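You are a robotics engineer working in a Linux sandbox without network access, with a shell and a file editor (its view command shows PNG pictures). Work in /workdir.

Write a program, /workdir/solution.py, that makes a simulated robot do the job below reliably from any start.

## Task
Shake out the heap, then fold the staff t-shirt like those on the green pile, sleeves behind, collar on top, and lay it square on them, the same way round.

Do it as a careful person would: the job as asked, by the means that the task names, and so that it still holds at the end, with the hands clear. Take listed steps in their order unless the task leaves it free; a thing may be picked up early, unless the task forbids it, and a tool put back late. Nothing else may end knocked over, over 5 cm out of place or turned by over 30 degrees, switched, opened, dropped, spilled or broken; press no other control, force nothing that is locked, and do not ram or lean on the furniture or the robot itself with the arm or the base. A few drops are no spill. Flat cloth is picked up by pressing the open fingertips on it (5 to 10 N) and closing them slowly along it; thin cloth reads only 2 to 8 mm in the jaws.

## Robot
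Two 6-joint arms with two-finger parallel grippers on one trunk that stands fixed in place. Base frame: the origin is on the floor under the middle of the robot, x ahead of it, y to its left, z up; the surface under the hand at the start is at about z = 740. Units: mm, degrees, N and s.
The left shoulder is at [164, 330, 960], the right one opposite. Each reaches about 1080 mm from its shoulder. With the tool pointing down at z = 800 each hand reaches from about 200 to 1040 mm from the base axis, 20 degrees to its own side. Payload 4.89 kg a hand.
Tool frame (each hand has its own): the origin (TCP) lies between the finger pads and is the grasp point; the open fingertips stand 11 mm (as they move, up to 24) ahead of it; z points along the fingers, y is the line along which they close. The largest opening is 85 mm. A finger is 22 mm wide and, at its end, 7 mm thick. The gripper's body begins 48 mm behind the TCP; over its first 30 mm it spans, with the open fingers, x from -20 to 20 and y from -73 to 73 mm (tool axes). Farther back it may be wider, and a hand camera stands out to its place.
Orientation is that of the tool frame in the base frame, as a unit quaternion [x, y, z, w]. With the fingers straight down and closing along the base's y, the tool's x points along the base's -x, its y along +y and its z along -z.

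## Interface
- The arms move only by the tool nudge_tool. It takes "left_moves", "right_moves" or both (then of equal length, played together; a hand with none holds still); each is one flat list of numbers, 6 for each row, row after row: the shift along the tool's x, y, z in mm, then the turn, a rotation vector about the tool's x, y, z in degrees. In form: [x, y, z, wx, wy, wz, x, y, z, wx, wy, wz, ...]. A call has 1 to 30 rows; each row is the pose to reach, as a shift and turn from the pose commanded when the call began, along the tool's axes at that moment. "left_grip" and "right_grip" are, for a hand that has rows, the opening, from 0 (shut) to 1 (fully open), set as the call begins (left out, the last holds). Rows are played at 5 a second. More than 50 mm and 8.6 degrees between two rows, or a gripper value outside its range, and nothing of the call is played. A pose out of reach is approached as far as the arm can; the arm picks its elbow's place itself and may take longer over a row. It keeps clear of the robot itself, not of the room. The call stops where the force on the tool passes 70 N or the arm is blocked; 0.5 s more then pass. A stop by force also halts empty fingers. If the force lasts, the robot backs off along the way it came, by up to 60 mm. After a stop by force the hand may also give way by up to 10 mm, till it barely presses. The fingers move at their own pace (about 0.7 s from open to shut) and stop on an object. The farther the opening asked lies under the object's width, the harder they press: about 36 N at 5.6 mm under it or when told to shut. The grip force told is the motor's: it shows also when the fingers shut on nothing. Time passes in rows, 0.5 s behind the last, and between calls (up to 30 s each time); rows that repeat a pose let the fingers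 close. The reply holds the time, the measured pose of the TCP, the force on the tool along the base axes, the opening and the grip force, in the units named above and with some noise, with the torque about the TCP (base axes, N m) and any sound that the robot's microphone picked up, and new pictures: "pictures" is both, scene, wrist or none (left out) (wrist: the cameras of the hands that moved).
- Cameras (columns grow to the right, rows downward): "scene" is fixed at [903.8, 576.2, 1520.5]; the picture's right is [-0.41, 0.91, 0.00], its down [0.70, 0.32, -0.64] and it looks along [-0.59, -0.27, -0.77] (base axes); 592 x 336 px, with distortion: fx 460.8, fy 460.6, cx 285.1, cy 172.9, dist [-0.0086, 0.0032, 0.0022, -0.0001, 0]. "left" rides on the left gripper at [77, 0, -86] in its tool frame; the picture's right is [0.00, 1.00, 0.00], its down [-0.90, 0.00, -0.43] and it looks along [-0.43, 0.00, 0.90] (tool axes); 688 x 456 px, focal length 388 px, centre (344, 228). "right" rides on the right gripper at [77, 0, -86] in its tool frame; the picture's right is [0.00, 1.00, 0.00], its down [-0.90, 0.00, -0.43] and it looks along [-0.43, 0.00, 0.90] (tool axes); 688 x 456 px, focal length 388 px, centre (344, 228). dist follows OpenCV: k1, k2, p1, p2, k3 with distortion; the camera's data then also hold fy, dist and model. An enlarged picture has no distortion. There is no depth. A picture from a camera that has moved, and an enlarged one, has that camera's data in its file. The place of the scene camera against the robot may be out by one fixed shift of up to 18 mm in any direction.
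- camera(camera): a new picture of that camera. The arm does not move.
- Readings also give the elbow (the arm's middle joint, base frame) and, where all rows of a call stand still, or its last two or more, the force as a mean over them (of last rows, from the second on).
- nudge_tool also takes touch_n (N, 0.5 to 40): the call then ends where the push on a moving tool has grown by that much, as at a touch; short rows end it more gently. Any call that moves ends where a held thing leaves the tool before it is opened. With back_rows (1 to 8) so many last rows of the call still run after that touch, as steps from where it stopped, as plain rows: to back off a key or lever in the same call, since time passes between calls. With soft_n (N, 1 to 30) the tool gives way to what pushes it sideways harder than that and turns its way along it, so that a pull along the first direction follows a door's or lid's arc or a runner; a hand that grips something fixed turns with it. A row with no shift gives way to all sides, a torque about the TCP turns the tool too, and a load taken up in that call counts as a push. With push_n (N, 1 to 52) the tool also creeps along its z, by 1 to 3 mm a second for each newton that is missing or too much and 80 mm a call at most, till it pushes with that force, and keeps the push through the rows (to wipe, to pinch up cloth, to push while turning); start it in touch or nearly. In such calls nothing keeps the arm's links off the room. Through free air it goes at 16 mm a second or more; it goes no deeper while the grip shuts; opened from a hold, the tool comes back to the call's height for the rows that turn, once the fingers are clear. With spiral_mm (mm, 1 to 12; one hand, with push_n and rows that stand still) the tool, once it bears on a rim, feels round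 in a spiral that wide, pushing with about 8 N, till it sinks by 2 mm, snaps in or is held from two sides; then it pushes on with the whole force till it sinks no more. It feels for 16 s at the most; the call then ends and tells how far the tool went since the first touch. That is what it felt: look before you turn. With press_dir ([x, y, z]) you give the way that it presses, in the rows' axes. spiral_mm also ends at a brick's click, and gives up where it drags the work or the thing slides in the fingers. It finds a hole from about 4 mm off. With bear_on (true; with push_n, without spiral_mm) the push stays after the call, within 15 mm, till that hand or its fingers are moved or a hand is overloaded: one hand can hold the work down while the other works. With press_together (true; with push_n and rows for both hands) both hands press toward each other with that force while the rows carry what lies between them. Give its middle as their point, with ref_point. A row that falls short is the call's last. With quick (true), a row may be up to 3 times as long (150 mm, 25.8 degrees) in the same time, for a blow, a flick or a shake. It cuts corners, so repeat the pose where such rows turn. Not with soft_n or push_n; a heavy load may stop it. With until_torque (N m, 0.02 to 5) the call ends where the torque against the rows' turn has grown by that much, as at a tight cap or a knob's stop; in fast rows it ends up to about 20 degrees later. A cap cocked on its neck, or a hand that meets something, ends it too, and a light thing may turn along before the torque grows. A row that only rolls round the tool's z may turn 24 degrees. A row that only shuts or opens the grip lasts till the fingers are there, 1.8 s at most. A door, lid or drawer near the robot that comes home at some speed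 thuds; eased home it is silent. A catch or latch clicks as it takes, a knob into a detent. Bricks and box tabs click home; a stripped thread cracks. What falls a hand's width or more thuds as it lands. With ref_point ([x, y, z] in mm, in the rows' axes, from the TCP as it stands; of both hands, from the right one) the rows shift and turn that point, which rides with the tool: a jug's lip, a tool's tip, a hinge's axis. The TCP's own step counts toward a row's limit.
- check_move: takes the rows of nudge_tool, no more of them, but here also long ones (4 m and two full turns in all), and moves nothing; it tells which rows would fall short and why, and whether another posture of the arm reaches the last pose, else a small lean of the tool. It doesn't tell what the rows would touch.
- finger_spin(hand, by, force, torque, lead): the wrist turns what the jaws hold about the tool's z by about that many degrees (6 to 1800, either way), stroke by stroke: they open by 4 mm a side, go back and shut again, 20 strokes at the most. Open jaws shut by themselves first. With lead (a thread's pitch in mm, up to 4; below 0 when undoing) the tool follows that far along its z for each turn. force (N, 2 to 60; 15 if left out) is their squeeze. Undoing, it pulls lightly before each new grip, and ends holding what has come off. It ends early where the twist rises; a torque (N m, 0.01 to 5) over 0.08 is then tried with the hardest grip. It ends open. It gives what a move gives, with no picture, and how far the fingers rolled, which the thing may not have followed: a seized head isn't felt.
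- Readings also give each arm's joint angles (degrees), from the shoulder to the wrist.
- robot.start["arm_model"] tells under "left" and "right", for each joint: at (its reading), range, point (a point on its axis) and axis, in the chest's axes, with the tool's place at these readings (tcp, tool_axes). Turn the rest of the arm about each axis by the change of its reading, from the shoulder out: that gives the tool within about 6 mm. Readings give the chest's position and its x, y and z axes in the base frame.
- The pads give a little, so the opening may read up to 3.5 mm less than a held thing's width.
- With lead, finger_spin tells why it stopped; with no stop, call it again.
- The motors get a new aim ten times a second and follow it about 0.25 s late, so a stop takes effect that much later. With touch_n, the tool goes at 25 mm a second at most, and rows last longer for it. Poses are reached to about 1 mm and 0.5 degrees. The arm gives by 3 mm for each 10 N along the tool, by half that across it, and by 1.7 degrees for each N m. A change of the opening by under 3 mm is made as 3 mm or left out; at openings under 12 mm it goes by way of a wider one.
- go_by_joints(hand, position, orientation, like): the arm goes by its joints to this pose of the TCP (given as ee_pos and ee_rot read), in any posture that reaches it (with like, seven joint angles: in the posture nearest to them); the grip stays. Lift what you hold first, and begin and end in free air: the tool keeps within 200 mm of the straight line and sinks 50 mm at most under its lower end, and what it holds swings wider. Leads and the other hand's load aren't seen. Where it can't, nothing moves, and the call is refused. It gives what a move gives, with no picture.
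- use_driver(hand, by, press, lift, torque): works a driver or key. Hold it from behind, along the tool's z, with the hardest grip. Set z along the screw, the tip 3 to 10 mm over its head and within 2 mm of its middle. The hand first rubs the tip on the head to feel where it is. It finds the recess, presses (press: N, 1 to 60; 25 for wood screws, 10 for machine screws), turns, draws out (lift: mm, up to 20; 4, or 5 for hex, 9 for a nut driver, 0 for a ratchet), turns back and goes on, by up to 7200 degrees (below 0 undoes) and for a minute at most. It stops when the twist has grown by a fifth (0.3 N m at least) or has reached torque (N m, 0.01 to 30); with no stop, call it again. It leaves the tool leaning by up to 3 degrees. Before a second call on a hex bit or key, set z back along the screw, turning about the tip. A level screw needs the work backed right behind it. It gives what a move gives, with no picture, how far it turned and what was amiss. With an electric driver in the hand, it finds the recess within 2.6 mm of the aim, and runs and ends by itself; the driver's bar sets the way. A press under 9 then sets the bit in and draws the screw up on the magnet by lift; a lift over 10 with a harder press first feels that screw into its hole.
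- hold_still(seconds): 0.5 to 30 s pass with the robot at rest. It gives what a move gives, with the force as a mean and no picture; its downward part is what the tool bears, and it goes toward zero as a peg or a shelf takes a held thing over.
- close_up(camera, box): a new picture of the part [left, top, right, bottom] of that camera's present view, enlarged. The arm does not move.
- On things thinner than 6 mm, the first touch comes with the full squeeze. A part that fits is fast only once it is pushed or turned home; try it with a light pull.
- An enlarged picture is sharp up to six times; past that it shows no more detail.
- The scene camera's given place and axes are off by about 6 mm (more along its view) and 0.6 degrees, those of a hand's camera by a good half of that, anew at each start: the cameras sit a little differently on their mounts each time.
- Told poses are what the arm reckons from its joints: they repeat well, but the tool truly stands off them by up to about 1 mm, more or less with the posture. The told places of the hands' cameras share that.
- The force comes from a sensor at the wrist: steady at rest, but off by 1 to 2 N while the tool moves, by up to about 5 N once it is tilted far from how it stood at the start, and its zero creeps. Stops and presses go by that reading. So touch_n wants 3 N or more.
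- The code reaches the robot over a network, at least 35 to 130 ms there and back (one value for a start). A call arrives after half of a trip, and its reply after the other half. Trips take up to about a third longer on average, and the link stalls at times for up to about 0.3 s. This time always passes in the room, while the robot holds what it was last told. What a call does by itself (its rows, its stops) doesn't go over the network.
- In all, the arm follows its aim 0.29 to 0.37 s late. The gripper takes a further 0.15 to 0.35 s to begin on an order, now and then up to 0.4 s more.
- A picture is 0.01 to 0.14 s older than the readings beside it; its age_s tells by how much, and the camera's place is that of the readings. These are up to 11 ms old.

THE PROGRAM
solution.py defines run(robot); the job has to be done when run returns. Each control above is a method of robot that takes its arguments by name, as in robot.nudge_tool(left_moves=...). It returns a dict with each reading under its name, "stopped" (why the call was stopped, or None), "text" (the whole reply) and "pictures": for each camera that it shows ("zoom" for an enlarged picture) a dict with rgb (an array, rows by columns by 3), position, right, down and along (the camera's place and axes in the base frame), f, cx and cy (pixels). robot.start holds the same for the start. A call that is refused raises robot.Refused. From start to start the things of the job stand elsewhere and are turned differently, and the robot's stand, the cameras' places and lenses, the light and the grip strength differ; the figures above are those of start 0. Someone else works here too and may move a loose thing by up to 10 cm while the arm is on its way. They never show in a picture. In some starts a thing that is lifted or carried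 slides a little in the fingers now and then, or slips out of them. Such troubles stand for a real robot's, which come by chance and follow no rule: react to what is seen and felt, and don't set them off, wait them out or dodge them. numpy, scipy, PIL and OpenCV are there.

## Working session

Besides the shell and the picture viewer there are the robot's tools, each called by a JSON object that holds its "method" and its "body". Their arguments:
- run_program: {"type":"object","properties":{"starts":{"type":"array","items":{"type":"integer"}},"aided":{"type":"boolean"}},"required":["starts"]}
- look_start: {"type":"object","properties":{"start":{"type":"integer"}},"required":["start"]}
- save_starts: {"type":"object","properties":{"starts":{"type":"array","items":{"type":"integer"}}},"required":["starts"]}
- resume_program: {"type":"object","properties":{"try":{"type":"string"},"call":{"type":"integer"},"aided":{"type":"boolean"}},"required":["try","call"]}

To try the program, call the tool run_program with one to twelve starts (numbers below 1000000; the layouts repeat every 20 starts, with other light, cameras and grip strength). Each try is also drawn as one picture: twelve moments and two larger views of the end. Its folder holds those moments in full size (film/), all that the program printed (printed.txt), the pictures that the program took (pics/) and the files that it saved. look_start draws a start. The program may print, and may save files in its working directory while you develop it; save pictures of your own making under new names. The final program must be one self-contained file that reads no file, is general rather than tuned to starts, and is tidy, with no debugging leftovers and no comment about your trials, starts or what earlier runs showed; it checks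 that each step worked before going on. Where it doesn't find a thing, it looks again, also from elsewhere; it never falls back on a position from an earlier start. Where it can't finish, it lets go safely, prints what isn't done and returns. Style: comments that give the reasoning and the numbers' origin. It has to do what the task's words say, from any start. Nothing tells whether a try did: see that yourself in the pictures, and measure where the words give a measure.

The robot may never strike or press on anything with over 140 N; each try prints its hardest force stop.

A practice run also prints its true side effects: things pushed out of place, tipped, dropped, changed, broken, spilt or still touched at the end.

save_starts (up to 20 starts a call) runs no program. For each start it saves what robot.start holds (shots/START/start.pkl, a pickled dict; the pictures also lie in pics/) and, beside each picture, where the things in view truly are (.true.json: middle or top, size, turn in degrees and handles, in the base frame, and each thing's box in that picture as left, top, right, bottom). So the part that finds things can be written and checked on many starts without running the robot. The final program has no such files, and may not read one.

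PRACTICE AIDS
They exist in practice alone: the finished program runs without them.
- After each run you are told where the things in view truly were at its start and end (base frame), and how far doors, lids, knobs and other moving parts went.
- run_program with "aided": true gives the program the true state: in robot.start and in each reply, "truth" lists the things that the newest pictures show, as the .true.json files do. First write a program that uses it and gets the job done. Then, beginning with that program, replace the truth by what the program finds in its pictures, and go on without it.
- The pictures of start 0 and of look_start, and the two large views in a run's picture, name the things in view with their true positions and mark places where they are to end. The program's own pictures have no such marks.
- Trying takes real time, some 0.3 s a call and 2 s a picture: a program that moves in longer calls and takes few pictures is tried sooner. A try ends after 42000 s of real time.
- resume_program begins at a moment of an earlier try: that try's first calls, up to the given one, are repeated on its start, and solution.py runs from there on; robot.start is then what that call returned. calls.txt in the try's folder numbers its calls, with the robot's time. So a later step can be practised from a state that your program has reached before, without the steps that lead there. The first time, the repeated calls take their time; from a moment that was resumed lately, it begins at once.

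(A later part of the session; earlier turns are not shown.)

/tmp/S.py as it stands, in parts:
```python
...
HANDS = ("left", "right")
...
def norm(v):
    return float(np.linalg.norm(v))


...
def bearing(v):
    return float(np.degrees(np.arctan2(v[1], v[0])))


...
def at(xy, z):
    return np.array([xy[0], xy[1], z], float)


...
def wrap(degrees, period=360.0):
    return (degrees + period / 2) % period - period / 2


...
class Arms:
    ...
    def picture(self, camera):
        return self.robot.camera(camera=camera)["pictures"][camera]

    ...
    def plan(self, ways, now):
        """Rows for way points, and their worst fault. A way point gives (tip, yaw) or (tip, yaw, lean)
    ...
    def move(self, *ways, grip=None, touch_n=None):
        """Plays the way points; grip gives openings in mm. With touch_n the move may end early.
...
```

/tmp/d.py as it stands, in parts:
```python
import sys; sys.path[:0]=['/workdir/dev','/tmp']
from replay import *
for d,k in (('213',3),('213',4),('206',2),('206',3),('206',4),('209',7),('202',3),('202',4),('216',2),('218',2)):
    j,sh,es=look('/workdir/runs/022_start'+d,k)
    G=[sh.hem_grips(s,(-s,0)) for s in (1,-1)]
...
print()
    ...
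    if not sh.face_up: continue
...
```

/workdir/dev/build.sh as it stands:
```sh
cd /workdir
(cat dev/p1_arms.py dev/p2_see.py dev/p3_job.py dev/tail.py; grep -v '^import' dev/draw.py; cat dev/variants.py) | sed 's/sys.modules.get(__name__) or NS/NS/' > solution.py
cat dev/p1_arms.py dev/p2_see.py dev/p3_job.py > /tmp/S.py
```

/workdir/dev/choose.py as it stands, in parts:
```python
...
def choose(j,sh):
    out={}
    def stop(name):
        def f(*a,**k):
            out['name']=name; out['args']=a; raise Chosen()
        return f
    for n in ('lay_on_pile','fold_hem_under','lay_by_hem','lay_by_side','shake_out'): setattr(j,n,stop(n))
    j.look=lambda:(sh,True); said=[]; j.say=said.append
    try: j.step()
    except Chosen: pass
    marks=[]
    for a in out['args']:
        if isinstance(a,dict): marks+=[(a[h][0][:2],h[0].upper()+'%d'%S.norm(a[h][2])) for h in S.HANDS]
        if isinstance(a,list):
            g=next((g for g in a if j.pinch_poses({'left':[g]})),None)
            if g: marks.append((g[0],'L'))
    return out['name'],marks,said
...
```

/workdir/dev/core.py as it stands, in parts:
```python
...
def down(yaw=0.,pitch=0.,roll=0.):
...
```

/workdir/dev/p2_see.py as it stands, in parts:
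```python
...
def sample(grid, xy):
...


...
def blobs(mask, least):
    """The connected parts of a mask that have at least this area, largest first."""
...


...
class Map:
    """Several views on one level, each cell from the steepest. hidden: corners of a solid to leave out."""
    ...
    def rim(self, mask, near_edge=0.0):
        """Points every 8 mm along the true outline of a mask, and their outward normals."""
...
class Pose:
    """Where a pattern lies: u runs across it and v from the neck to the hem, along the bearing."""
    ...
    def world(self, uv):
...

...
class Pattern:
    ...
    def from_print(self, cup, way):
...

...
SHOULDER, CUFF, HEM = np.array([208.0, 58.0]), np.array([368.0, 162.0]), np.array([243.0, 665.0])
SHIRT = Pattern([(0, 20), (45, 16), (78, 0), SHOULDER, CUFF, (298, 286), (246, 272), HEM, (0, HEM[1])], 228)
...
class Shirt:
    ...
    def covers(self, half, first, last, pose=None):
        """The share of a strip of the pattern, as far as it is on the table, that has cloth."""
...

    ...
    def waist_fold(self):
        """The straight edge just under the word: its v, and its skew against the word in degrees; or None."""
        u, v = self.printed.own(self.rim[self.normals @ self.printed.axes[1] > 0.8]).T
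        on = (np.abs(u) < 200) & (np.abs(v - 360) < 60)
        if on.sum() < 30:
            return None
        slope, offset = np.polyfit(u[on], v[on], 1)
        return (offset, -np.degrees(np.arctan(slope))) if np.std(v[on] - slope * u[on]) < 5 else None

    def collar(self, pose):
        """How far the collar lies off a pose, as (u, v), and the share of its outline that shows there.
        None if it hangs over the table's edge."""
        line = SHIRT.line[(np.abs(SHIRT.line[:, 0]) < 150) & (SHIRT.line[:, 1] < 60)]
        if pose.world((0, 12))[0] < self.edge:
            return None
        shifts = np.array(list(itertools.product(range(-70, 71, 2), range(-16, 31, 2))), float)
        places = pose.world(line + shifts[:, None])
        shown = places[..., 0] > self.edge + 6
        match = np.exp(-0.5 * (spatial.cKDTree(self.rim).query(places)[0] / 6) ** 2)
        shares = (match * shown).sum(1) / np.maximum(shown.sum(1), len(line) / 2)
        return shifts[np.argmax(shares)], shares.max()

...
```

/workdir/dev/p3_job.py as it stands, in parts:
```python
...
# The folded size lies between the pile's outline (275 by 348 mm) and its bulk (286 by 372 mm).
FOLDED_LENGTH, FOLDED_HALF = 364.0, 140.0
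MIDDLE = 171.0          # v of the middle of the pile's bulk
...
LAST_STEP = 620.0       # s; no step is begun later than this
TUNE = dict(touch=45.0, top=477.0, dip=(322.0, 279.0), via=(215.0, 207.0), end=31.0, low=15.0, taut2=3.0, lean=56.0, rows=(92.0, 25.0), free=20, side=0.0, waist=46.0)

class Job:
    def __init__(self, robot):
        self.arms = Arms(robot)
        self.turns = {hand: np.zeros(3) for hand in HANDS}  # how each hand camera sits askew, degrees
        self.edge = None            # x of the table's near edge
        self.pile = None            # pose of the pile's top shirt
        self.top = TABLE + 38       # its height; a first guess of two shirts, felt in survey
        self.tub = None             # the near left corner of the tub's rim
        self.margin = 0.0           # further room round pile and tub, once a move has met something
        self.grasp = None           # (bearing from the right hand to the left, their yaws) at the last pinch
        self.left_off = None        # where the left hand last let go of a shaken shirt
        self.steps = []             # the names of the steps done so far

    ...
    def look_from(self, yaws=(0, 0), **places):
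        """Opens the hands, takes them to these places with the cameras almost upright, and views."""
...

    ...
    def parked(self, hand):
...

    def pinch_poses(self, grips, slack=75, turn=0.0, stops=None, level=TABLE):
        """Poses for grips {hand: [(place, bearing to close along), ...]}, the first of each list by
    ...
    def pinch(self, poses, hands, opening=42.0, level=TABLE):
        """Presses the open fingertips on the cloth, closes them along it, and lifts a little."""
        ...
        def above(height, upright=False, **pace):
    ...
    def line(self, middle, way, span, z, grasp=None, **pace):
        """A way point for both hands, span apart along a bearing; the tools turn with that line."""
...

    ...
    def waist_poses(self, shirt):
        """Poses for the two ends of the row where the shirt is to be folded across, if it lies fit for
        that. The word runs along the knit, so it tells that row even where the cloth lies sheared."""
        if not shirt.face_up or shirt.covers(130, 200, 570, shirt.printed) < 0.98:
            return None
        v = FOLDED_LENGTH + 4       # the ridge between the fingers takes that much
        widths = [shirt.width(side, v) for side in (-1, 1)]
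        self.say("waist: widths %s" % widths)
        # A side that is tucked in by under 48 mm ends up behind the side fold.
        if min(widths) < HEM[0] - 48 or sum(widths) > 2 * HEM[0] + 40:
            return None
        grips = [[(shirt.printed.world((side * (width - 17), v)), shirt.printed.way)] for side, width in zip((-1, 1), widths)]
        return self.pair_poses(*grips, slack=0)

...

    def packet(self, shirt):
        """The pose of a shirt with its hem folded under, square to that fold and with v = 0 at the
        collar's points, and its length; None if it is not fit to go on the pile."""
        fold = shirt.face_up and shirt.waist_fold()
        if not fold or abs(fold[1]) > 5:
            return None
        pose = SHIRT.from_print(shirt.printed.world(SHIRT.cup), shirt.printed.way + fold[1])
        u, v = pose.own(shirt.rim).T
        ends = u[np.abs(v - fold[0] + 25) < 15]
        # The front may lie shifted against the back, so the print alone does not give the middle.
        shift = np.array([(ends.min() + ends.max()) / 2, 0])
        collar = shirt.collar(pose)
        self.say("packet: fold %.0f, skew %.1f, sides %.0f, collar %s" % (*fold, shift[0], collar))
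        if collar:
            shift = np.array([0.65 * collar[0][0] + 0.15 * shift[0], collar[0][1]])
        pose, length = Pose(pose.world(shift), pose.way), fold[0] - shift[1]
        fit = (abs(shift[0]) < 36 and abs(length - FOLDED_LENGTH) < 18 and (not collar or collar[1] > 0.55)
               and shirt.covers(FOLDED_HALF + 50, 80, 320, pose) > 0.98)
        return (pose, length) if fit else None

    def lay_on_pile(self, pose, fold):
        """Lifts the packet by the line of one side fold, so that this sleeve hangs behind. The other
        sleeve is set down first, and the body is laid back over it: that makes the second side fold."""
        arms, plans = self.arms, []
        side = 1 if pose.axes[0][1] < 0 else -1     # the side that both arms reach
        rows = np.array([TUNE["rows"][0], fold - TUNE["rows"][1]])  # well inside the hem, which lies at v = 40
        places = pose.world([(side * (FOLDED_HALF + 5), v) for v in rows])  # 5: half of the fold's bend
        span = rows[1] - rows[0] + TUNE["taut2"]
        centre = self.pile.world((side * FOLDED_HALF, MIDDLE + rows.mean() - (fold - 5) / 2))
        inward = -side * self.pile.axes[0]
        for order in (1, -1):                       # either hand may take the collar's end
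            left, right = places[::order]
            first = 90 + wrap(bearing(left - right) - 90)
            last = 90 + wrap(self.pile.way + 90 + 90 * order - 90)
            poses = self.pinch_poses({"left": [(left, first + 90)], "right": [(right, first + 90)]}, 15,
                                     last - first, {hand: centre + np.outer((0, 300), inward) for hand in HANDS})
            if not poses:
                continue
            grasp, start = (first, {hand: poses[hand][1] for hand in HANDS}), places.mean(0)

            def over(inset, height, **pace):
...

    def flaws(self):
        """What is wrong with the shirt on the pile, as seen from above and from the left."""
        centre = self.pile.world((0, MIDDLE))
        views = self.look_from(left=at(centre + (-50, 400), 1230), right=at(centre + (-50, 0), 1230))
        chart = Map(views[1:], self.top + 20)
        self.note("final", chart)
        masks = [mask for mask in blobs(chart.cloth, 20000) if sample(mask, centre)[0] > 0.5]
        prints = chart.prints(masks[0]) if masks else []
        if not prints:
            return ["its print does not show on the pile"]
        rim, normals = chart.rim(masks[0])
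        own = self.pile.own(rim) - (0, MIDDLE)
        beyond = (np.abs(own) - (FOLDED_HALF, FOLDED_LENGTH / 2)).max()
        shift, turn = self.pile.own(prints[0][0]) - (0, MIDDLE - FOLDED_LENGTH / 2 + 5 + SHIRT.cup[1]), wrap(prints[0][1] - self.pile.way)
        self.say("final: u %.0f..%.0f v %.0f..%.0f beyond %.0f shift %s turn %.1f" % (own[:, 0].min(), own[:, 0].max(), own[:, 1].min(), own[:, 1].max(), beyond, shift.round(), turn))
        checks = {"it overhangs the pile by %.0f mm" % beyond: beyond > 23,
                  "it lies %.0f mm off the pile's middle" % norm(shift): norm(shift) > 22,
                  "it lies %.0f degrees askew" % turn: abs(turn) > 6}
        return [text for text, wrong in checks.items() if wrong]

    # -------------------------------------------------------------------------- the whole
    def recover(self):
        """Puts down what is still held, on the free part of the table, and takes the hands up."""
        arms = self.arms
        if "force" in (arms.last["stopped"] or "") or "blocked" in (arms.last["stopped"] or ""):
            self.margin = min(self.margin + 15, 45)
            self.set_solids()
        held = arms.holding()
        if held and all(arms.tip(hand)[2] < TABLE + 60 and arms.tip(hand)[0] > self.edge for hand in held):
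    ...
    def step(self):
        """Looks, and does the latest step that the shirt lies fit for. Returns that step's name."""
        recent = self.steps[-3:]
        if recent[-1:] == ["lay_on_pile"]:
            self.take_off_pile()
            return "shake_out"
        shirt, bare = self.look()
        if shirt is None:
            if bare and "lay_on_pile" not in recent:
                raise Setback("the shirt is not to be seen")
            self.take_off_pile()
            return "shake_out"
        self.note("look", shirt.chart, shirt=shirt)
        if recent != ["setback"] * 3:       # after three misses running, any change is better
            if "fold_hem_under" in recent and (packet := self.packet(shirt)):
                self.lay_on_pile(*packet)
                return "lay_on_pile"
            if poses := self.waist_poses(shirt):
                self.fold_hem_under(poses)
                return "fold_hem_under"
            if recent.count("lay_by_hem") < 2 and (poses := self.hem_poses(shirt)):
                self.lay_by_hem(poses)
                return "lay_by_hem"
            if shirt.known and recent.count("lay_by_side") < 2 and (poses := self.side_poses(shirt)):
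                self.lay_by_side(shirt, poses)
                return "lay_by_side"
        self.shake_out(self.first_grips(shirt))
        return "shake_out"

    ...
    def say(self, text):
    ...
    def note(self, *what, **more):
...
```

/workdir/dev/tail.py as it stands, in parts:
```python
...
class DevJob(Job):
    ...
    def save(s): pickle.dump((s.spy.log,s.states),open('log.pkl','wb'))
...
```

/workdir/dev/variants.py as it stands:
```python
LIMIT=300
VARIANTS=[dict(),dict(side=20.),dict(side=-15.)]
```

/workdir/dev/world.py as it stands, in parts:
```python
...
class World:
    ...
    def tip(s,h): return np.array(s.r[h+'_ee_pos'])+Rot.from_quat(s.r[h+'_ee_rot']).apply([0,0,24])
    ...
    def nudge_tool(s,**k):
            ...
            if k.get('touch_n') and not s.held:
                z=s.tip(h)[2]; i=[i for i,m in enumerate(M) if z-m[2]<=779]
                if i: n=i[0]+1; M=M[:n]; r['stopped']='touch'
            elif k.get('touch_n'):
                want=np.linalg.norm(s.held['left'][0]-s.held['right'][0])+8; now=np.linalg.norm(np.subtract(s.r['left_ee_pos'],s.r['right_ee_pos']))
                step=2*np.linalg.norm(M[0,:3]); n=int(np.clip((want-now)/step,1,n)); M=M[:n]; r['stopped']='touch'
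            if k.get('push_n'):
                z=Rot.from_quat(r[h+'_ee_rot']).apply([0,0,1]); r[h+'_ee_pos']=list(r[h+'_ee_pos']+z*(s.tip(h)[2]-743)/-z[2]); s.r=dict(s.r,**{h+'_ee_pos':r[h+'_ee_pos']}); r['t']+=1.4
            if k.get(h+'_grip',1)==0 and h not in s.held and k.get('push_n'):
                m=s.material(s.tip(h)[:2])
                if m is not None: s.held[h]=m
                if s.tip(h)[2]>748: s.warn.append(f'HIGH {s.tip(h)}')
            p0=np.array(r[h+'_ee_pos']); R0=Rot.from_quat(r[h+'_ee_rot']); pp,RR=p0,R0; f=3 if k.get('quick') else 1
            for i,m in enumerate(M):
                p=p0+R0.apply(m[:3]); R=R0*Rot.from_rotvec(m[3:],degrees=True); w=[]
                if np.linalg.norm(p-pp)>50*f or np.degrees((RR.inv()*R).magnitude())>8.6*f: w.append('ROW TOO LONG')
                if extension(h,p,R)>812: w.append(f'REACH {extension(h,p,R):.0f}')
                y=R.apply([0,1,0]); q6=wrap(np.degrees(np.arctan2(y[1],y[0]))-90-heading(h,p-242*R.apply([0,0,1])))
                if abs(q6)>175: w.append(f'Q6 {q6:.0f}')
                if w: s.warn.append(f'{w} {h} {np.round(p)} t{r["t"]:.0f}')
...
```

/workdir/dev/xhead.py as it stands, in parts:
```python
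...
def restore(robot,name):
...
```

```bash
cd /workdir && python - <<'E'
def rep(a,b):
    global s
    assert s.count(a)==1,(s.count(a),a); s=s.replace(a,b)
s=open('dev/p2_see.py').read()
rep("(offset, -np.degrees(np.arctan(slope)))","(offset, np.degrees(np.arctan(slope)))")
rep("itertools.product(range(-70, 71, 2), range(-16, 31, 2))","itertools.product(range(-30, 31, 2), range(-16, 31, 2))")
open('dev/p2_see.py','w').write(s)
s=open('dev/p3_job.py').read()
rep('''        v = FOLDED_LENGTH + 4       # the ridge between the fingers takes that much
''','''        v = FOLDED_LENGTH
''')
rep("FOLDED_LENGTH, FOLDED_HALF = 364.0, 140.0","FOLDED_LENGTH, FOLDED_HALF = 365.0, 140.0")
a=s.index('    def packet(self'); b=s.index('    def flaws(self')
s=s[:a]+'''    def packet(self, shirt):
        """The pose of a shirt with its hem folded under, square to that fold and with v = 0 at the
        collar's points, and its length; None if it is not fit to go on the pile."""
        fold = shirt.face_up and shirt.waist_fold()
        if not fold or abs(fold[1]) > 5:
            return None
        pose = SHIRT.from_print(shirt.printed.world(SHIRT.cup), shirt.printed.way + fold[1])
        u, v = pose.own(shirt.rim).T
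        ends = u[np.abs(v - fold[0] + 25) < 15]
        # The front may lie shifted against the back, so the middle is taken from the sides and the collar.
        shift = np.array([(ends.min() + ends.max()) / 2, 0])
        collar = shirt.collar(Pose(pose.world(shift), pose.way))
        self.say("packet: fold %.0f, skew %.1f, sides %.0f, collar %s" % (*fold, shift[0], collar))
        if collar:
            shift += collar[0] * (0.4, 1)
        pose, length = Pose(pose.world(shift), pose.way), fold[0] - shift[1]
        fit = (abs(shift[0]) < 38 and abs(length - FOLDED_LENGTH) < 17 and (not collar or collar[1] > 0.45)
               and shirt.covers(FOLDED_HALF + 50, 80, 320, pose) > 0.98)
        return (pose, length) if fit else None

    def plan_lay(self, pose, length):
        """The packet is lifted by the line of one side fold, so that this sleeve hangs behind. The other
        sleeve is set down first, and the body is laid back over it: that makes the second side fold.
        Returns the poses of the pinch and the way points for laying and for leaving, or None."""
        plans = []
        side = 1 if pose.axes[0][1] < 0 else -1     # the side that both arms reach
        rows = np.array([max(2 * length - HEM[1] + 27, 92), length - 25])   # both hold the hem's layer too
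        places = pose.world([(side * (FOLDED_HALF + 5), v) for v in rows])  # 5: half of the fold's bend
        span = rows[1] - rows[0] + 3
        centre = self.pile.world((side * FOLDED_HALF, MIDDLE + rows.mean() - length / 2))
        inward = -side * self.pile.axes[0]
        for order in (1, -1):                       # either hand may take the collar's end
            left, right = places[::order]
            first = 90 + wrap(bearing(left - right) - 90)
            last = 90 + wrap(self.pile.way + 90 + 90 * order - 90)
            poses = self.pinch_poses({"left": [(left, first + 90)], "right": [(right, first + 90)]}, 15,
                                     last - first, {hand: centre + np.outer((0, 300), inward) for hand in HANDS})
            if not poses:
                continue
            grasp, start = (first, {hand: poses[hand][1] for hand in HANDS}), places.mean(0)

            def over(inset, height, **pace):    # leaning, the fingers let the ridge they hold lie down
                return self.line(centre + inset * inward, last, span, self.top + height, grasp, lean=56 * inward, **pace)

            # The far sleeve hangs 510 mm down. From its touch the hands go over and down, till only
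            # the front's width (280 mm) is left hanging, and then back on an arc about that fold.
            hang = centre + 45 * inward
            lay = [self.line(start + share * (hang - start), first + turned * (last - first), span, self.top + z, grasp)
                   for share, turned, z in ((0.1, 0.06, 260), (0.35, 0.2, 520), (0.6, 0.5, 520), (1, 0.83, 510))]
            lay += [over(45, 499), over(45, 499, rows=4), over(45, 477, speed=200), over(322, 279, speed=250), over(322, 279, rows=2),
                    over(215, 207, speed=250), over(31, 45, speed=200), over(31, 15, speed=100)]
            # The upper fingers stroke the pinched ridge flat as they leave.
            leave = [over(28, 15, rows=2), over(-19, 15, speed=55), over(-19, 95, speed=250)]
            planned, fault = self.arms.plan(lay + leave, poses)
            upright = np.mean([norm(row[hand][2] - 56 * inward) for row in planned[-24:] for hand in HANDS])
            self.say("order %d fault %.0f upright %.0f end %s off %s" % (order, fault, upright, [round(norm(planned[k][h][2])) for k in (-11,-3) for h in HANDS], [round(wrap(poses[h][1] - first, 180)) for h in HANDS]))
            if fault < 25:
                plans.append((3 * fault + upright + sum(norm(poses[hand][2]) for hand in HANDS) / 4, order, poses, lay, leave))
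        return min(plans)[2:] if plans else None

    def lay_on_pile(self, poses, lay, leave):
        self.pinch(poses, HANDS, opening=85)    # a narrower pinch leaves the lower layer lying
        self.arms.move(*lay)
        self.note("laid")
        self.arms.move(*leave, grip={hand: 20 for hand in HANDS})

'''+s[b:]
a=s.index('    def flaws(self'); b=s.index('    # -------------------------------------------------------------------------- the whole')
s=s[:a]+'''    def flaws(self):
        """What is wrong with the shirt on the pile, as seen from above."""
        centre = self.pile.world((0, MIDDLE))
        views = self.look_from(left=at(centre + (-50, 400), 1230), right=at(centre + (-50, 0), 1230))
        chart = Map(views[1:], self.top + 20)
        self.note("final", chart)
        masks = [mask for mask in blobs(chart.cloth, 20000) if sample(mask, centre)[0] > 0.5]
        prints = chart.prints(masks[0]) if masks else []
        if not prints:
            return ["its print does not show on the pile"]
        own = self.pile.own(chart.rim(masks[0])[0]) - (0, MIDDLE)
        beyond = (np.abs(own) - (FOLDED_HALF, FOLDED_LENGTH / 2)).max()
        shift, turn = self.pile.own(prints[0][0]) - self.cup_goal, wrap(prints[0][1] - self.pile.way)
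        self.say("final: u %.0f..%.0f v %.0f..%.0f beyond %.0f shift %s turn %.1f" % (own[:, 0].min(), own[:, 0].max(), own[:, 1].min(), own[:, 1].max(), beyond, shift.round(), turn))
        checks = {"it overhangs the pile by %.0f mm" % beyond: beyond > 25,
                  "it lies %.0f mm off the pile's middle" % norm(shift): np.abs(shift).max() > 22,
                  "it lies %.0f degrees askew" % turn: abs(turn) > 7}
        return [text for text, wrong in checks.items() if wrong]

'''+s[b:]
rep('''            if "fold_hem_under" in recent and (packet := self.packet(shirt)):
                self.lay_on_pile(*packet)
''','''            if "fold_hem_under" in recent and (packet := self.packet(shirt)) and (plan := self.plan_lay(*packet)):
                self.cup_goal = packet[0].own(shirt.printed.world(SHIRT.cup)) + (0, MIDDLE - packet[1] / 2)
                self.lay_on_pile(*plan)
''')
rep('''        self.steps = []  ''','''        self.cup_goal = None        # where on the pile, as (u, v), the print's cup is to come to lie
        self.steps = []  ''')
a=s.index('TUNE = dict('); b=s.index('\n',a); s=s[:a]+'TUNE = {}'+s[b:]
open('dev/p3_job.py','w').write(s)
s=open('dev/world.py').read()
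rep('''            if k.get(h+'_grip',1)==0 and h not in s.held and k.get('push_n'):''','''            if k.get(h+'_grip',1)==0 and h not in s.held and s.tip(h)[2]<760:''')
rep("if s.tip(h)[2]>748:","if s.tip(h)[2]>750:")
open('dev/world.py','w').write(s)
s=open('dev/choose.py').read(); rep("for n in ('lay_on_pile',","for n in ('lay_on_pile',"); open('dev/choose.py','w').write(s)
E
echo "LIMIT=330
VARIANTS=[dict()]" > dev/variants.py; sh dev/build.sh; python /tmp/d.py | tail -19
cat > dev/x.py <<'E'
def peek(job,tag):
    job.arms.picture('right'); t=job.spy.truth; job.say(f"{tag}: top {t['top_z']} centre {t['centre']} corners {t['corners']}")
def pat(job,spots,z,opening=0,dwell=2):
    ways=[]; yaw=job.pile.way-90; yaw=wrap(yaw,180)
    def o(uv,h,**p): return dict(right=(at(job.pile.world(uv),job.top+h),yaw,(0,0)),**p)
    job.arms.move(dict(o(spots[0],120),left=job.parked('left')),grip={'right':opening})
    for uv in spots:
        job.arms.move(o(uv,75,speed=300),o(uv,z+15,speed=150),o(uv,z,speed=50),o(uv,z,rows=dwell))
        job.arms.move(o(uv,75,speed=200))
    job.arms.move(dict(right=(at(job.pile.world((0,MIDDLE))+(-50,0),1230),0,(-8,0))),grip={'right':85})
def lay(name='st119'):
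    job=restore(robot,name); job.steps=['fold_hem_under']; neck,way,collar,fold=job.st['packet']
    try:
        job.cup_goal=np.array([0,228+MIDDLE-183]); job.lay_on_pile(*job.plan_lay(Pose(np.array(neck)-(4,0),way),fold+3)); job.say(str(job.flaws())); peek(job,'laid')
        s=1 if job.pile.axes[0][1]<0 else -1
        pat(job,[(s*122,332)],13); peek(job,'corner')
        pat(job,[(s*128,270),(s*70,338),(s*130,340)],9,opening=30); peek(job,'three')
    finally: job.save()
E
echo "lay()" > dev/queue.txt; sh dev/xbuild.sh; sed -i "s/^def peek(job,tag):/def peek(job,tag):\n    if not job.spy.truth and 'Fake' in str(type(robot)): return/" dev/x.py; python dev/xcheck.py | cut -c1-200
```

```text
packet: fold 334, skew -1.9, sides 3, collar (array([-30., -16.]), np.float64(0.31164872694810336))
    022_start202 None true neck [11. 38.] fold way 0.0667111735483239
packet: fold 344, skew -1.8, sides 3, collar (array([  6., -16.]), np.float64(0.6896845040743195))
    022_start204 360.0947876845319 true neck [7. 8.] fold way -0.7455041733966687
packet: fold 347, skew 0.0, sides 3, collar (array([-22.,  -2.]), np.float64(0.7764951402556954))
    022_start205 349.39003827917793 true neck [-14.  16.] fold way 0.1219458435009678
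packet: fold 344, skew -0.2, sides -23, collar (array([12., -2.]), np.float64(0.5948899470641413))
    022_start207 None true neck [-40.  15.] fold way 0.08870898000491287
packet: fold 345, skew 0.9, sides 12, collar (array([-20.,  -6.]), np.float64(0.6059056211873284))
    022_start211 350.68745461303405 true neck [13. 21.] fold way 1.8782913219753616
packet: fold 342, skew 0.9, sides 8, collar (array([ 0., -6.]), np.float64(0.6866874936778622))
    022_start212 348.2162407548174 true neck [ 9. 16.] fold way -0.057026742834661914
packet: fold 348, skew 1.4, sides 14, collar (array([-16.,  -4.]), np.float64(0.7405633140777295))
    022_start214 352.28162879683697 true neck [ 6. 14.] fold way 0.5084143072374153
packet: fold 349, skew -2.2, sides -36, collar (array([20.,  0.]), np.float64(0.6378158759637295))
    022_start218 349.000199030768 true neck [-44.  13.] fold way -0.8842946724181082
packet: fold 360, skew 0.4, sides 1, collar (array([-12.,  -6.]), np.float64(0.7427059784425947))
    014_start119 365.71887815200313 true neck [-5.  8.] fold way -0.33477139727767063
lay()
order 1 fault 0 upright 0 end [56, 56, 56, 56] off [0, 0]
Q6 left 2 -168
Q6 left 3 -169
Q6 left 4 -170
Q6 left 5 -171
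Q6 left 6 -172
Q6 left 7 -172
Q6 left 8 -172
['its print does not show on the pile']
  order 1 fault 0 upright 0 end [56, 56, 56, 56] off [0, 0]
[1 pinch 15] t=3.6 real=0 l:[442, 193, 759] L0 F[0.0, 0.0, 0.0] w85.0 r:[686, 193, 759] L0 F[0.0, 0.0, 0.0] w85.0
[2 pinch 6] t=5.4 real=0 l:[442, 193, 759] L0 F[0.0, 0.0, 0.0] w3.0 r:[686, 193, 759] L0 F[0.0, 0.0, 0.0] w3.0
[3 pinch 2] t=6.4 real=0 l:[442, 193, 789] L0 F[0.0, 0.0, 0.0] w3.0 r:[686, 193, 789] L0 F[0.0, 0.0, 0.0] w3.0
[4 lay_on_pile 30] t=13.0 real=0 l:[615, -334, 1071] L56 F[0.0, 0.0, 0.0] w3.0 r:[367, -335, 1071] L56 F[0.0, 0.0, 0.0] w3.0
[5 lay_on_pile 13] t=16.2 real=0 l:[614, -43, 807] L56 F[0.0, 0.0, 0.0] w3.0 r:[366, -44, 807] L56 F[0.0, 0.0, 0.0] w3.0
[8 lay_on_pile 9] t=18.6 real=0 l:[613, 7, 887] L56 F[0.0, 0.0, 0.0] w20.0 r:[366, 6, 887] L56 F[0.0, 0.0, 0.0] w20.0
[9 look_from 11] t=21.4 real=0 l:[480, 228, 1254] L8 F[0.0, 0.0, 0.0] w85.0 r:[480, -172, 1254] L8 F[0.0, 0.0, 0.0] w85.0
  ['its print does not show on the pile']
[13 pat 5] t=23.0 real=1 l:[410, 721, 1244] L0 F[0.0, 0.0, 0.0] w85.0 r:[366, -295, 923] L0 F[0.0, 0.0, 0.0] w3.0
[14 pat 7] t=25.0 real=1 l:[410, 721, 1244] L0 F[0.0, 0.0, 0.0] w85.0 r:[366, -295, 816] L0 F[0.0, 0.0, 0.0] w3.0
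[15 pat 2] t=26.0 real=1 l:[410, 721, 1244] L0 F[0.0, 0.0, 0.0] w85.0 r:[366, -295, 878] L0 F[0.0, 0.0, 0.0] w3.0
[16 pat 5] t=27.6 real=1 l:[410, 721, 1244] L0 F[0.0, 0.0, 0.0] w85.0 r:[480, -172, 1254] L8 F[0.0, 0.0, 0.0] w85.0
[17 pat 5] t=29.2 real=1 l:[410, 721, 1244] L0 F[0.0, 0.0, 0.0] w85.0 r:[428, -300, 923] L0 F[0.0, 0.0, 0.0] w30.000000000000004
[18 pat 7] t=31.2 real=1 l:[410, 721, 1244] L0 F[0.0, 0.0, 0.0] w85.0 r:[428, -300, 812] L0 F[0.0, 0.0, 0.0] w30.000000000000004
[19 pat 2] t=32.2 real=1 l:[410, 721, 1244] L0 F[0.0, 0.0, 0.0] w85.0 r:[428, -300, 878] L0 F[0.0, 0.0, 0.0] w30.000000000000004
[20 pat 8] t=34.4 real=1 l:[410, 721, 1244] L0 F[0.0, 0.0, 0.0] w85.0 r:[360, -243, 812] L0 F[0.0, 0.0, 0.0] w30.000000000000004
[21 pat 2] t=35.4 real=1 l:[410, 721, 1244] L0 F[0.0, 0.0, 0.0] w85.0 r:[360, -243, 878] L0 F[0.0, 0.0, 0.0] w30.000000000000004
[22 pat 8] t=37.6 real=1 l:[410, 721, 1244] L0 F[0.0, 0.0, 0.0] w85.0 r:[358, -303, 812] L0 F[0.0, 0.0, 0.0] w30.000000000000004
[23 pat 2] t=38.6 real=1 l:[410, 721, 1244] L0 F[0.0, 0.0, 0.0] w85.0 r:[358, -303, 878] L0 F[0.0, 0.0, 0.0] w30.000000000000004
[24 pat 5] t=40.2 real=1 l:[410, 721, 1244] L0 F[0.0, 0.0, 0.0] w85.0 r:[480, -172, 1254] L8 F[0.0, 0.0, 0.0] w85.0
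```

```bash
cd /workdir; ls; ls dev; ls runs | tail -20; wc -l dev/p1_arms.py dev/p2_see.py dev/p3_job.py solution.py; cat dev/build.sh dev/xbuild.sh
```

```text
dev
pics
runs
shots
solution.py
start0
__pycache__
build.sh
choose.py
core.py
draw.py
exp.py
fake.py
fk.sh
geo.py
lib0.py
lock_t1_0
lock_t1_1
mont.py
p1_arms.py
p1_arms_b1.py
p1_arms_b2.py
p2_see.py
p2_see_b1.py
p2_see_b2.py
p3_job.py
p3_job_b1.py
p3_job_b2.py
p3_job_lay1.py
pinches.py
queue.txt
replay.py
sheet.py
st119.pkl
tail.py
variants.py
world.py
x.py
xbuild.sh
xcheck.py
xhead.py
014_start119
015_start119
016_start119
017_start119
018_start119
019_start119
020_start119
021_start119
022_start202
022_start204
022_start205
022_start206
022_start207
022_start209
022_start211
022_start212
022_start213
022_start214
022_start216
022_start218
   242 dev/p1_arms.py
   346 dev/p2_see.py
   565 dev/p3_job.py
  1256 solution.py
  2409 total
cd /workdir
(cat dev/p1_arms.py dev/p2_see.py dev/p3_job.py dev/tail.py; grep -v '^import' dev/draw.py; cat dev/variants.py) | sed 's/sys.modules.get(__name__) or NS/NS/' > solution.py
cat dev/p1_arms.py dev/p2_see.py dev/p3_job.py > /tmp/S.py
cd /workdir; sh dev/build.sh; cat dev/xhead.py >> solution.py
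```

```bash
cd /workdir; cat dev/p1_arms.py
```

```text
import itertools

import cv2
import numpy as np
from scipy import ndimage, optimize, spatial
from scipy.spatial.transform import Rotation as Rot

HANDS = ("left", "right")
UP = np.array([0.0, 0.0, 1.0])
TABLE = 740.0   # height of the table top, from the task


def norm(v):
    return float(np.linalg.norm(v))


def unit(v):
    return np.asarray(v, float) / max(norm(v), 1e-9)


def bearing(v):
    return float(np.degrees(np.arctan2(v[1], v[0])))


def along(degrees):
    return np.array([np.cos(np.radians(degrees)), np.sin(np.radians(degrees))])


def at(xy, z):
    return np.array([xy[0], xy[1], z], float)


def distances(places, place):
    return np.linalg.norm(places - place, axis=-1)


def wrap(degrees, period=360.0):
    return (degrees + period / 2) % period - period / 2


# ------------------------------------------------------------------------------ the arms' shape
# Lengths are those of robot.start["arm_model"]: each arm works in an upright plane through its
# base axis, with the wrist 134 mm and the upper arm 138 mm to the inner side of that plane.
BASE = {"left": np.array([60.0, 420.0, 960.0]), "right": np.array([60.0, -420.0, 960.0])}
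INNER = {"left": -1.0, "right": 1.0}
UPPER_ARM, FOREARM, WRIST_STEP, WRIST_TO_TCP = 425.0, 392.0, 100.0, 242.0
STRETCH = 798.0     # shoulder to wrist; 817 is the straight arm, which moves badly
TIP = 24.0          # the shut fingertips stand this far ahead of the TCP
# Radii of upper arm, elbow, forearm, two wrist links, gripper, fingers, camera, knuckles and finger
# links, with the margin that check_move keeps between the arms included.
RADII = np.repeat([86.0, 72, 54, 54, 48, 50, 33, 20, 15, 5], 6)
# The same for the room's solids, with the joints' housings; the fingertips are meant to touch.
BULK = np.repeat([80.0, 70, 78, 78, 60, 46, 0, 42, 26, 13], 6)
LEANS = np.array([[0.0, 0.0]] + [amount * along(way) for amount in (10, 20, 30, 42, 56, 72)
                                 for way in range(0, 360, 30)])


def attitude(yaw, lean=(0.0, 0.0)):
    """Fingers down and closing along the bearing yaw + 90, then tipped so that they point
    towards the level vector lean, by its length in degrees."""
    lean = np.asarray(lean, float)
    tilt = np.stack([lean[..., 1], -lean[..., 0], 0 * lean[..., 0]], -1)
    return Rot.from_rotvec(tilt, degrees=True) * Rot.from_euler("yz", [180, yaw], degrees=True)


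def heading(hand, p):
    """Bearing of the arm's plane when its wrist is above p."""
    d = np.asarray(p, float)[..., :2] - BASE[hand][:2]
    offset = np.arcsin(INNER[hand] * 134 / np.maximum(np.linalg.norm(d, axis=-1), 150))
    return np.degrees(np.arctan2(d[..., 1], d[..., 0]) - offset)


def arm_shape(hand, tip, yaw, leans):
    """For each lean: points along the links, the distance from shoulder to wrist, the last joint's angle."""
    x, y, z = np.moveaxis(attitude(yaw, leans).as_matrix(), -1, 0)
    tcp = tip - TIP * z
    wrist = tcp - WRIST_TO_TCP * z
    a = np.radians(heading(hand, wrist))
    normal = np.stack([-np.sin(a), np.cos(a), 0 * a], -1)
    step = np.cross(z, normal)
    roll = yaw - np.degrees(a)
    roll += wrap(np.degrees(np.arctan2(-(step * y).sum(-1), -(step * x).sum(-1))) - roll)
    middle = wrist - WRIST_STEP * step / np.linalg.norm(step, axis=-1, keepdims=True)
    first = middle - 134 * INNER[hand] * normal
    stretch = np.linalg.norm(first - BASE[hand], axis=-1, keepdims=True)
    out, span = (first - BASE[hand]) / stretch, np.minimum(stretch, UPPER_ARM + FOREARM)
    foot = (UPPER_ARM ** 2 - FOREARM ** 2 + span ** 2) / (2 * span)
    elbow = BASE[hand] + foot * out + np.sqrt(np.maximum(UPPER_ARM ** 2 - foot ** 2, 0)) * np.cross(out, normal)
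    inner = 138 * INNER[hand] * normal
    links = [(BASE[hand] + inner, elbow + inner), (elbow + inner, elbow), (elbow, first), (first, middle),
             (middle, wrist), (wrist - 20 * z, tcp - 70 * z), (tcp - 70 * z, tcp + 10 * z),
             (tcp - 86 * z, tcp - 86 * z + 77 * x), (tcp - 55 * z - 58 * y, tcp - 55 * z + 58 * y),
             (tcp - 15 * z - 36 * y, tcp - 15 * z + 36 * y)]
    return np.stack([p + t * (q - p) for p, q in links for t in np.linspace(0, 1, 6)], 1), stretch[:, 0], roll


def gap(one, other):
    """Room left between two arms given as points along their links."""
    return float((np.linalg.norm(one[:, None] - other[None], axis=2) - RADII[:, None] - RADII[None]).min())


def best_pair(options):
    """Of each hand's (cost, fault, pose, shape), the cheapest two that keep clear of each other.
    Returns the poses and by how many mm they break a limit."""
    best = (np.inf,)
    ranked = [sorted(options[hand], key=lambda option: option[0])[:40] for hand in HANDS]
    for left, right in sorted(itertools.product(*ranked), key=lambda pair: pair[0][0] + pair[1][0]):
        if left[0] + right[0] >= best[0]:
            break
        room = gap(left[3], right[3])
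        cost = left[0] + right[0] + 3 * max(45 - room, 0) + 200 * (room < 22)
        if cost < best[0]:
            best = (cost, {"left": left[2], "right": right[2]}, max(left[1], right[1], 25 - room))
    return best[1:]


class Setback(Exception):
    """A step did not come out as planned; the job looks again and goes on from what it sees."""


class Arms:
    """Moves the fingertips along way points, and leans each tool as reach and room demand.
    A hand's pose is (fingertip, yaw, lean)."""

    def __init__(self, robot):
        self.robot, self.last = robot, robot.start
        self.solids = []    # (lowest corner, highest corner) of what the links must keep off
        self.aim, self.now = {}, {hand: (None, 0.0) for hand in HANDS}
        self.take_readings(HANDS)

    def take_readings(self, hands):
        """Goes on from where the hands are rather than from where they were sent."""
        for hand in hands:
            p, turn = np.array(self.last[hand + "_ee_pos"], float), Rot.from_quat(self.last[hand + "_ee_rot"])
            z, before = turn.apply(UP), self.now[hand][1]
            lean = unit(z[:2]) * np.degrees(np.arccos(np.clip(-z[2], -1, 1)))
            yaw = -(attitude(0, lean).inv() * turn).as_rotvec(degrees=True)[2]
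            self.aim[hand] = (p, turn)
            self.now[hand] = (p + TIP * z, before + wrap(yaw - before), lean)

    def tip(self, hand):
        return self.now[hand][0]

    def holding(self):
        """The hands with cloth in them: it reads 2 to 8 mm, a thick bunch more, empty jaws 0."""
        return [hand for hand in HANDS if 0.8 < self.last[hand + "_grip_width"] < 25]

    def push(self, hand):
        return self.last[hand + "_force"][2]

    def press_shut(self, hands):
        """Shuts the fingers slowly under a steady push. They reach up to 13 mm farther as they shut,
        which the push control takes up; a hand held at its height would be jacked up by them."""
        call = {hand + "_moves": [0.0] * 6 * 6 for hand in hands}
        self.last = self.robot.nudge_tool(push_n=8, **call, **{hand + "_grip": 0 for hand in hands})
        self.take_readings(hands)

    def picture(self, camera):
        return self.robot.camera(camera=camera)["pictures"][camera]

    def options(self, hand, tip, yaw, leans, costs):
        """What best_pair wants, for each lean; the fault is by how many mm one arm breaks its limits."""
        shape, stretch, roll = arm_shape(hand, tip, yaw, leans)
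        wrist = shape[:, 29]
        fault = np.maximum(stretch - STRETCH, 0)
        # A wrist near its own base axis swings the elbow about, towards the room's fittings.
        fault += np.maximum(290 - distances(wrist[:, :2], BASE[hand][:2]), 0)
        fault += np.maximum(np.abs(roll) - 168, 0) * 5   # the last joint ends at 175
        for low, high in self.solids:
            fault += np.maximum(BULK - distances(shape, shape.clip(low, high)), 0).max(1)
        return [(cost + 5 * bad + 200 * (bad >= 4), bad, (tip, yaw, lean), links) for cost, bad, lean, links in zip(costs, fault, leans, shape)]

    def free_options(self, hand, tip, yaw, before, liked=(0.0, 0.0)):
        """Any lean will do; one near the liked lean, and near the last, is better."""
        leans = np.vstack([LEANS, before, liked])
        return self.options(hand, tip, yaw, leans, distances(leans, liked) + 0.6 * distances(leans, before))

    def plan(self, ways, now):
        """Rows for way points, and their worst fault. A way point gives (tip, yaw) or (tip, yaw, lean)
        for a hand or both, the speed in mm/s or the least number of rows, and perhaps a liked lean."""
        rows, worst = [], 0.0
        for way in ways:
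            start = now
            goal = {h: (np.array(way[h][0], float), way[h][1], (*way[h], None)[2]) if h in way else start[h] for h in HANDS}
            length = max(norm(goal[h][0] - start[h][0]) for h in HANDS)
            turn = max(abs(goal[h][1] - start[h][1]) for h in HANDS)
            count = max(int(np.ceil(max(5 * length / way.get("speed", 600), turn / 20))), way.get("rows", 1))
            stages = min(count, int(np.ceil(max(length / 80, turn / 40, 1))))
            for stage in range(1, stages + 1):
                done, options = round(count * stage / stages), {}
                for h in HANDS:
                    tip, yaw = (a + (b - a) * done / count for a, b in zip(start[h][:2], goal[h][:2]))
                    if goal[h][2] is None or (h in way and stage < stages):
                        options[h] = self.free_options(h, tip, yaw, now[h][2], way.get("lean", (0.0, 0.0)))
                    else:
                        options[h] = self.options(h, tip, yaw, np.array([goal[h][2]], float), [0])
                end, fault = best_pair(options)
                swing = max(np.hypot(end[h][1] - now[h][1], norm(end[h][2] - now[h][2])) for h in HANDS)
                steps = max(done - round(count * (stage - 1) / stages), int(np.ceil(swing / 23)))
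                rows += [{h: tuple(a + (b - a) * k / steps for a, b in zip(now[h], end[h])) for h in HANDS}
                         for k in range(1, steps + 1)]
                now, worst = end, max(worst, fault)
        return rows, worst

    def move(self, *ways, grip=None, touch_n=None):
        """Plays the way points; grip gives openings in mm. With touch_n the move may end early.
        Raises Setback if it is cut short otherwise, or if cloth slips out."""
        grip = grip or {}
        hands = [h for h in HANDS if h in grip or any(h in way for way in ways)]
        held = set(self.holding()) - set(grip)
        rows, _ = self.plan(ways, self.now)
        for first in range(0, len(rows), 30):
            part, aims = rows[first:first + 30], {}
            call = {hand + "_grip": opening / 85 for hand, opening in grip.items()}
            if touch_n:
                call["touch_n"] = touch_n
            for hand in hands:
                p0, turn0 = self.aim[hand]
                turns = [attitude(*row[hand][1:]) for row in part]
                poses = [(p0, turn0)] + [(row[hand][0] - TIP * turn.apply(UP), turn) for row, turn in zip(part, turns)]
                call[hand + "_moves"] = [float(v) for p, turn in poses[1:] for v in (
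                    *turn0.inv().apply(p - p0), *(turn0.inv() * turn).as_rotvec(degrees=True))]
                if any(norm(b[0] - a[0]) > 49.9 or np.degrees((a[1].inv() * b[1]).magnitude()) > 8.5
                       for a, b in zip(poses, poses[1:])):
                    call["quick"] = True
                aims[hand] = poses[-1]
            try:
                self.last = self.robot.nudge_tool(**call)
            except self.robot.Refused as refusal:
                raise Setback("a move was refused: %s" % refusal)
            stopped = self.last["stopped"]
            if stopped or "out of reach" in self.last["text"]:
                self.take_readings(hands)
            else:
                self.aim.update(aims)
                self.now = part[-1]
            if held - set(self.holding()):
                raise Setback("the cloth slipped out")
            if stopped and touch_n:
                return
            if stopped or any(norm(self.aim[h][0] - aims[h][0]) > 20 for h in hands):
                raise Setback("a move was cut short: %s" % (stopped or "out of reach"))
```

{"method": "resume_program", "body": {"try": "014_start119", "call": 84, "aided": true}}

```text
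start 119: the program ran to its end; ended at 171 s after 27 calls; force stops 0; side effects: none; picture: runs/023_start119/film.png
truly, at the start (base frame, mm): green staff t-shirt middle [557.0, 312.0, 784.0], its own corners (two of the hem, then the upper outer ends) [[463.0, 304.0, 744.0], [568.0, 331.0, 742.0], [476.0, 187.0, 752.0], [488.0, 372.0, 741.0]], the middle of its top edge [666.0, 281.0, 745.0], 12% lying open; folded green t-shirt middle [527.0, -170.0, 769.0], turned -89.0 degrees; folded green t-shirt middle [533.0, -178.0, 749.0], turned -92.0 degrees
truly, at the end (base frame, mm): green staff t-shirt middle [507.0, -175.0, 790.0], its own corners (two of the hem, then the upper outer ends) [[652.0, -132.0, 780.0], [644.0, -237.0, 780.0], [549.0, -137.0, 780.0], [571.0, -193.0, 790.0]], the middle of its top edge [688.0, -173.0, 781.0], 30% lying open
lay()
order 1 fault 0 upright 0 end [56, 56, 56, 56] off [0, 0]
final: u -154..150 v -174..186 beyond 14 shift [1. 8.] turn -0.6
[]
laid: top 827.0 centre [507.0, -175.0, 790.0] corners [[674.0, -321.0, 787.0], [670.0, -30.0, 799.0], [353.0, -29.0, 799.0], [348.0, -323.0, 811.0]]
corner: top 813.0 centre [507.0, -175.0, 790.0] corners [[674.0, -321.0, 787.0], [670.0, -30.0, 799.0], [353.0, -28.0, 799.0], [350.0, -328.0, 799.0]]
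three: top 811.0 centre [507.0, -175.0, 790.0] corners [[674.0, -321.0, 787.0], [670.0, -30.0, 799.0], [353.0, -28.0, 799.0], [351.0, -329.0, 797.0]]
```

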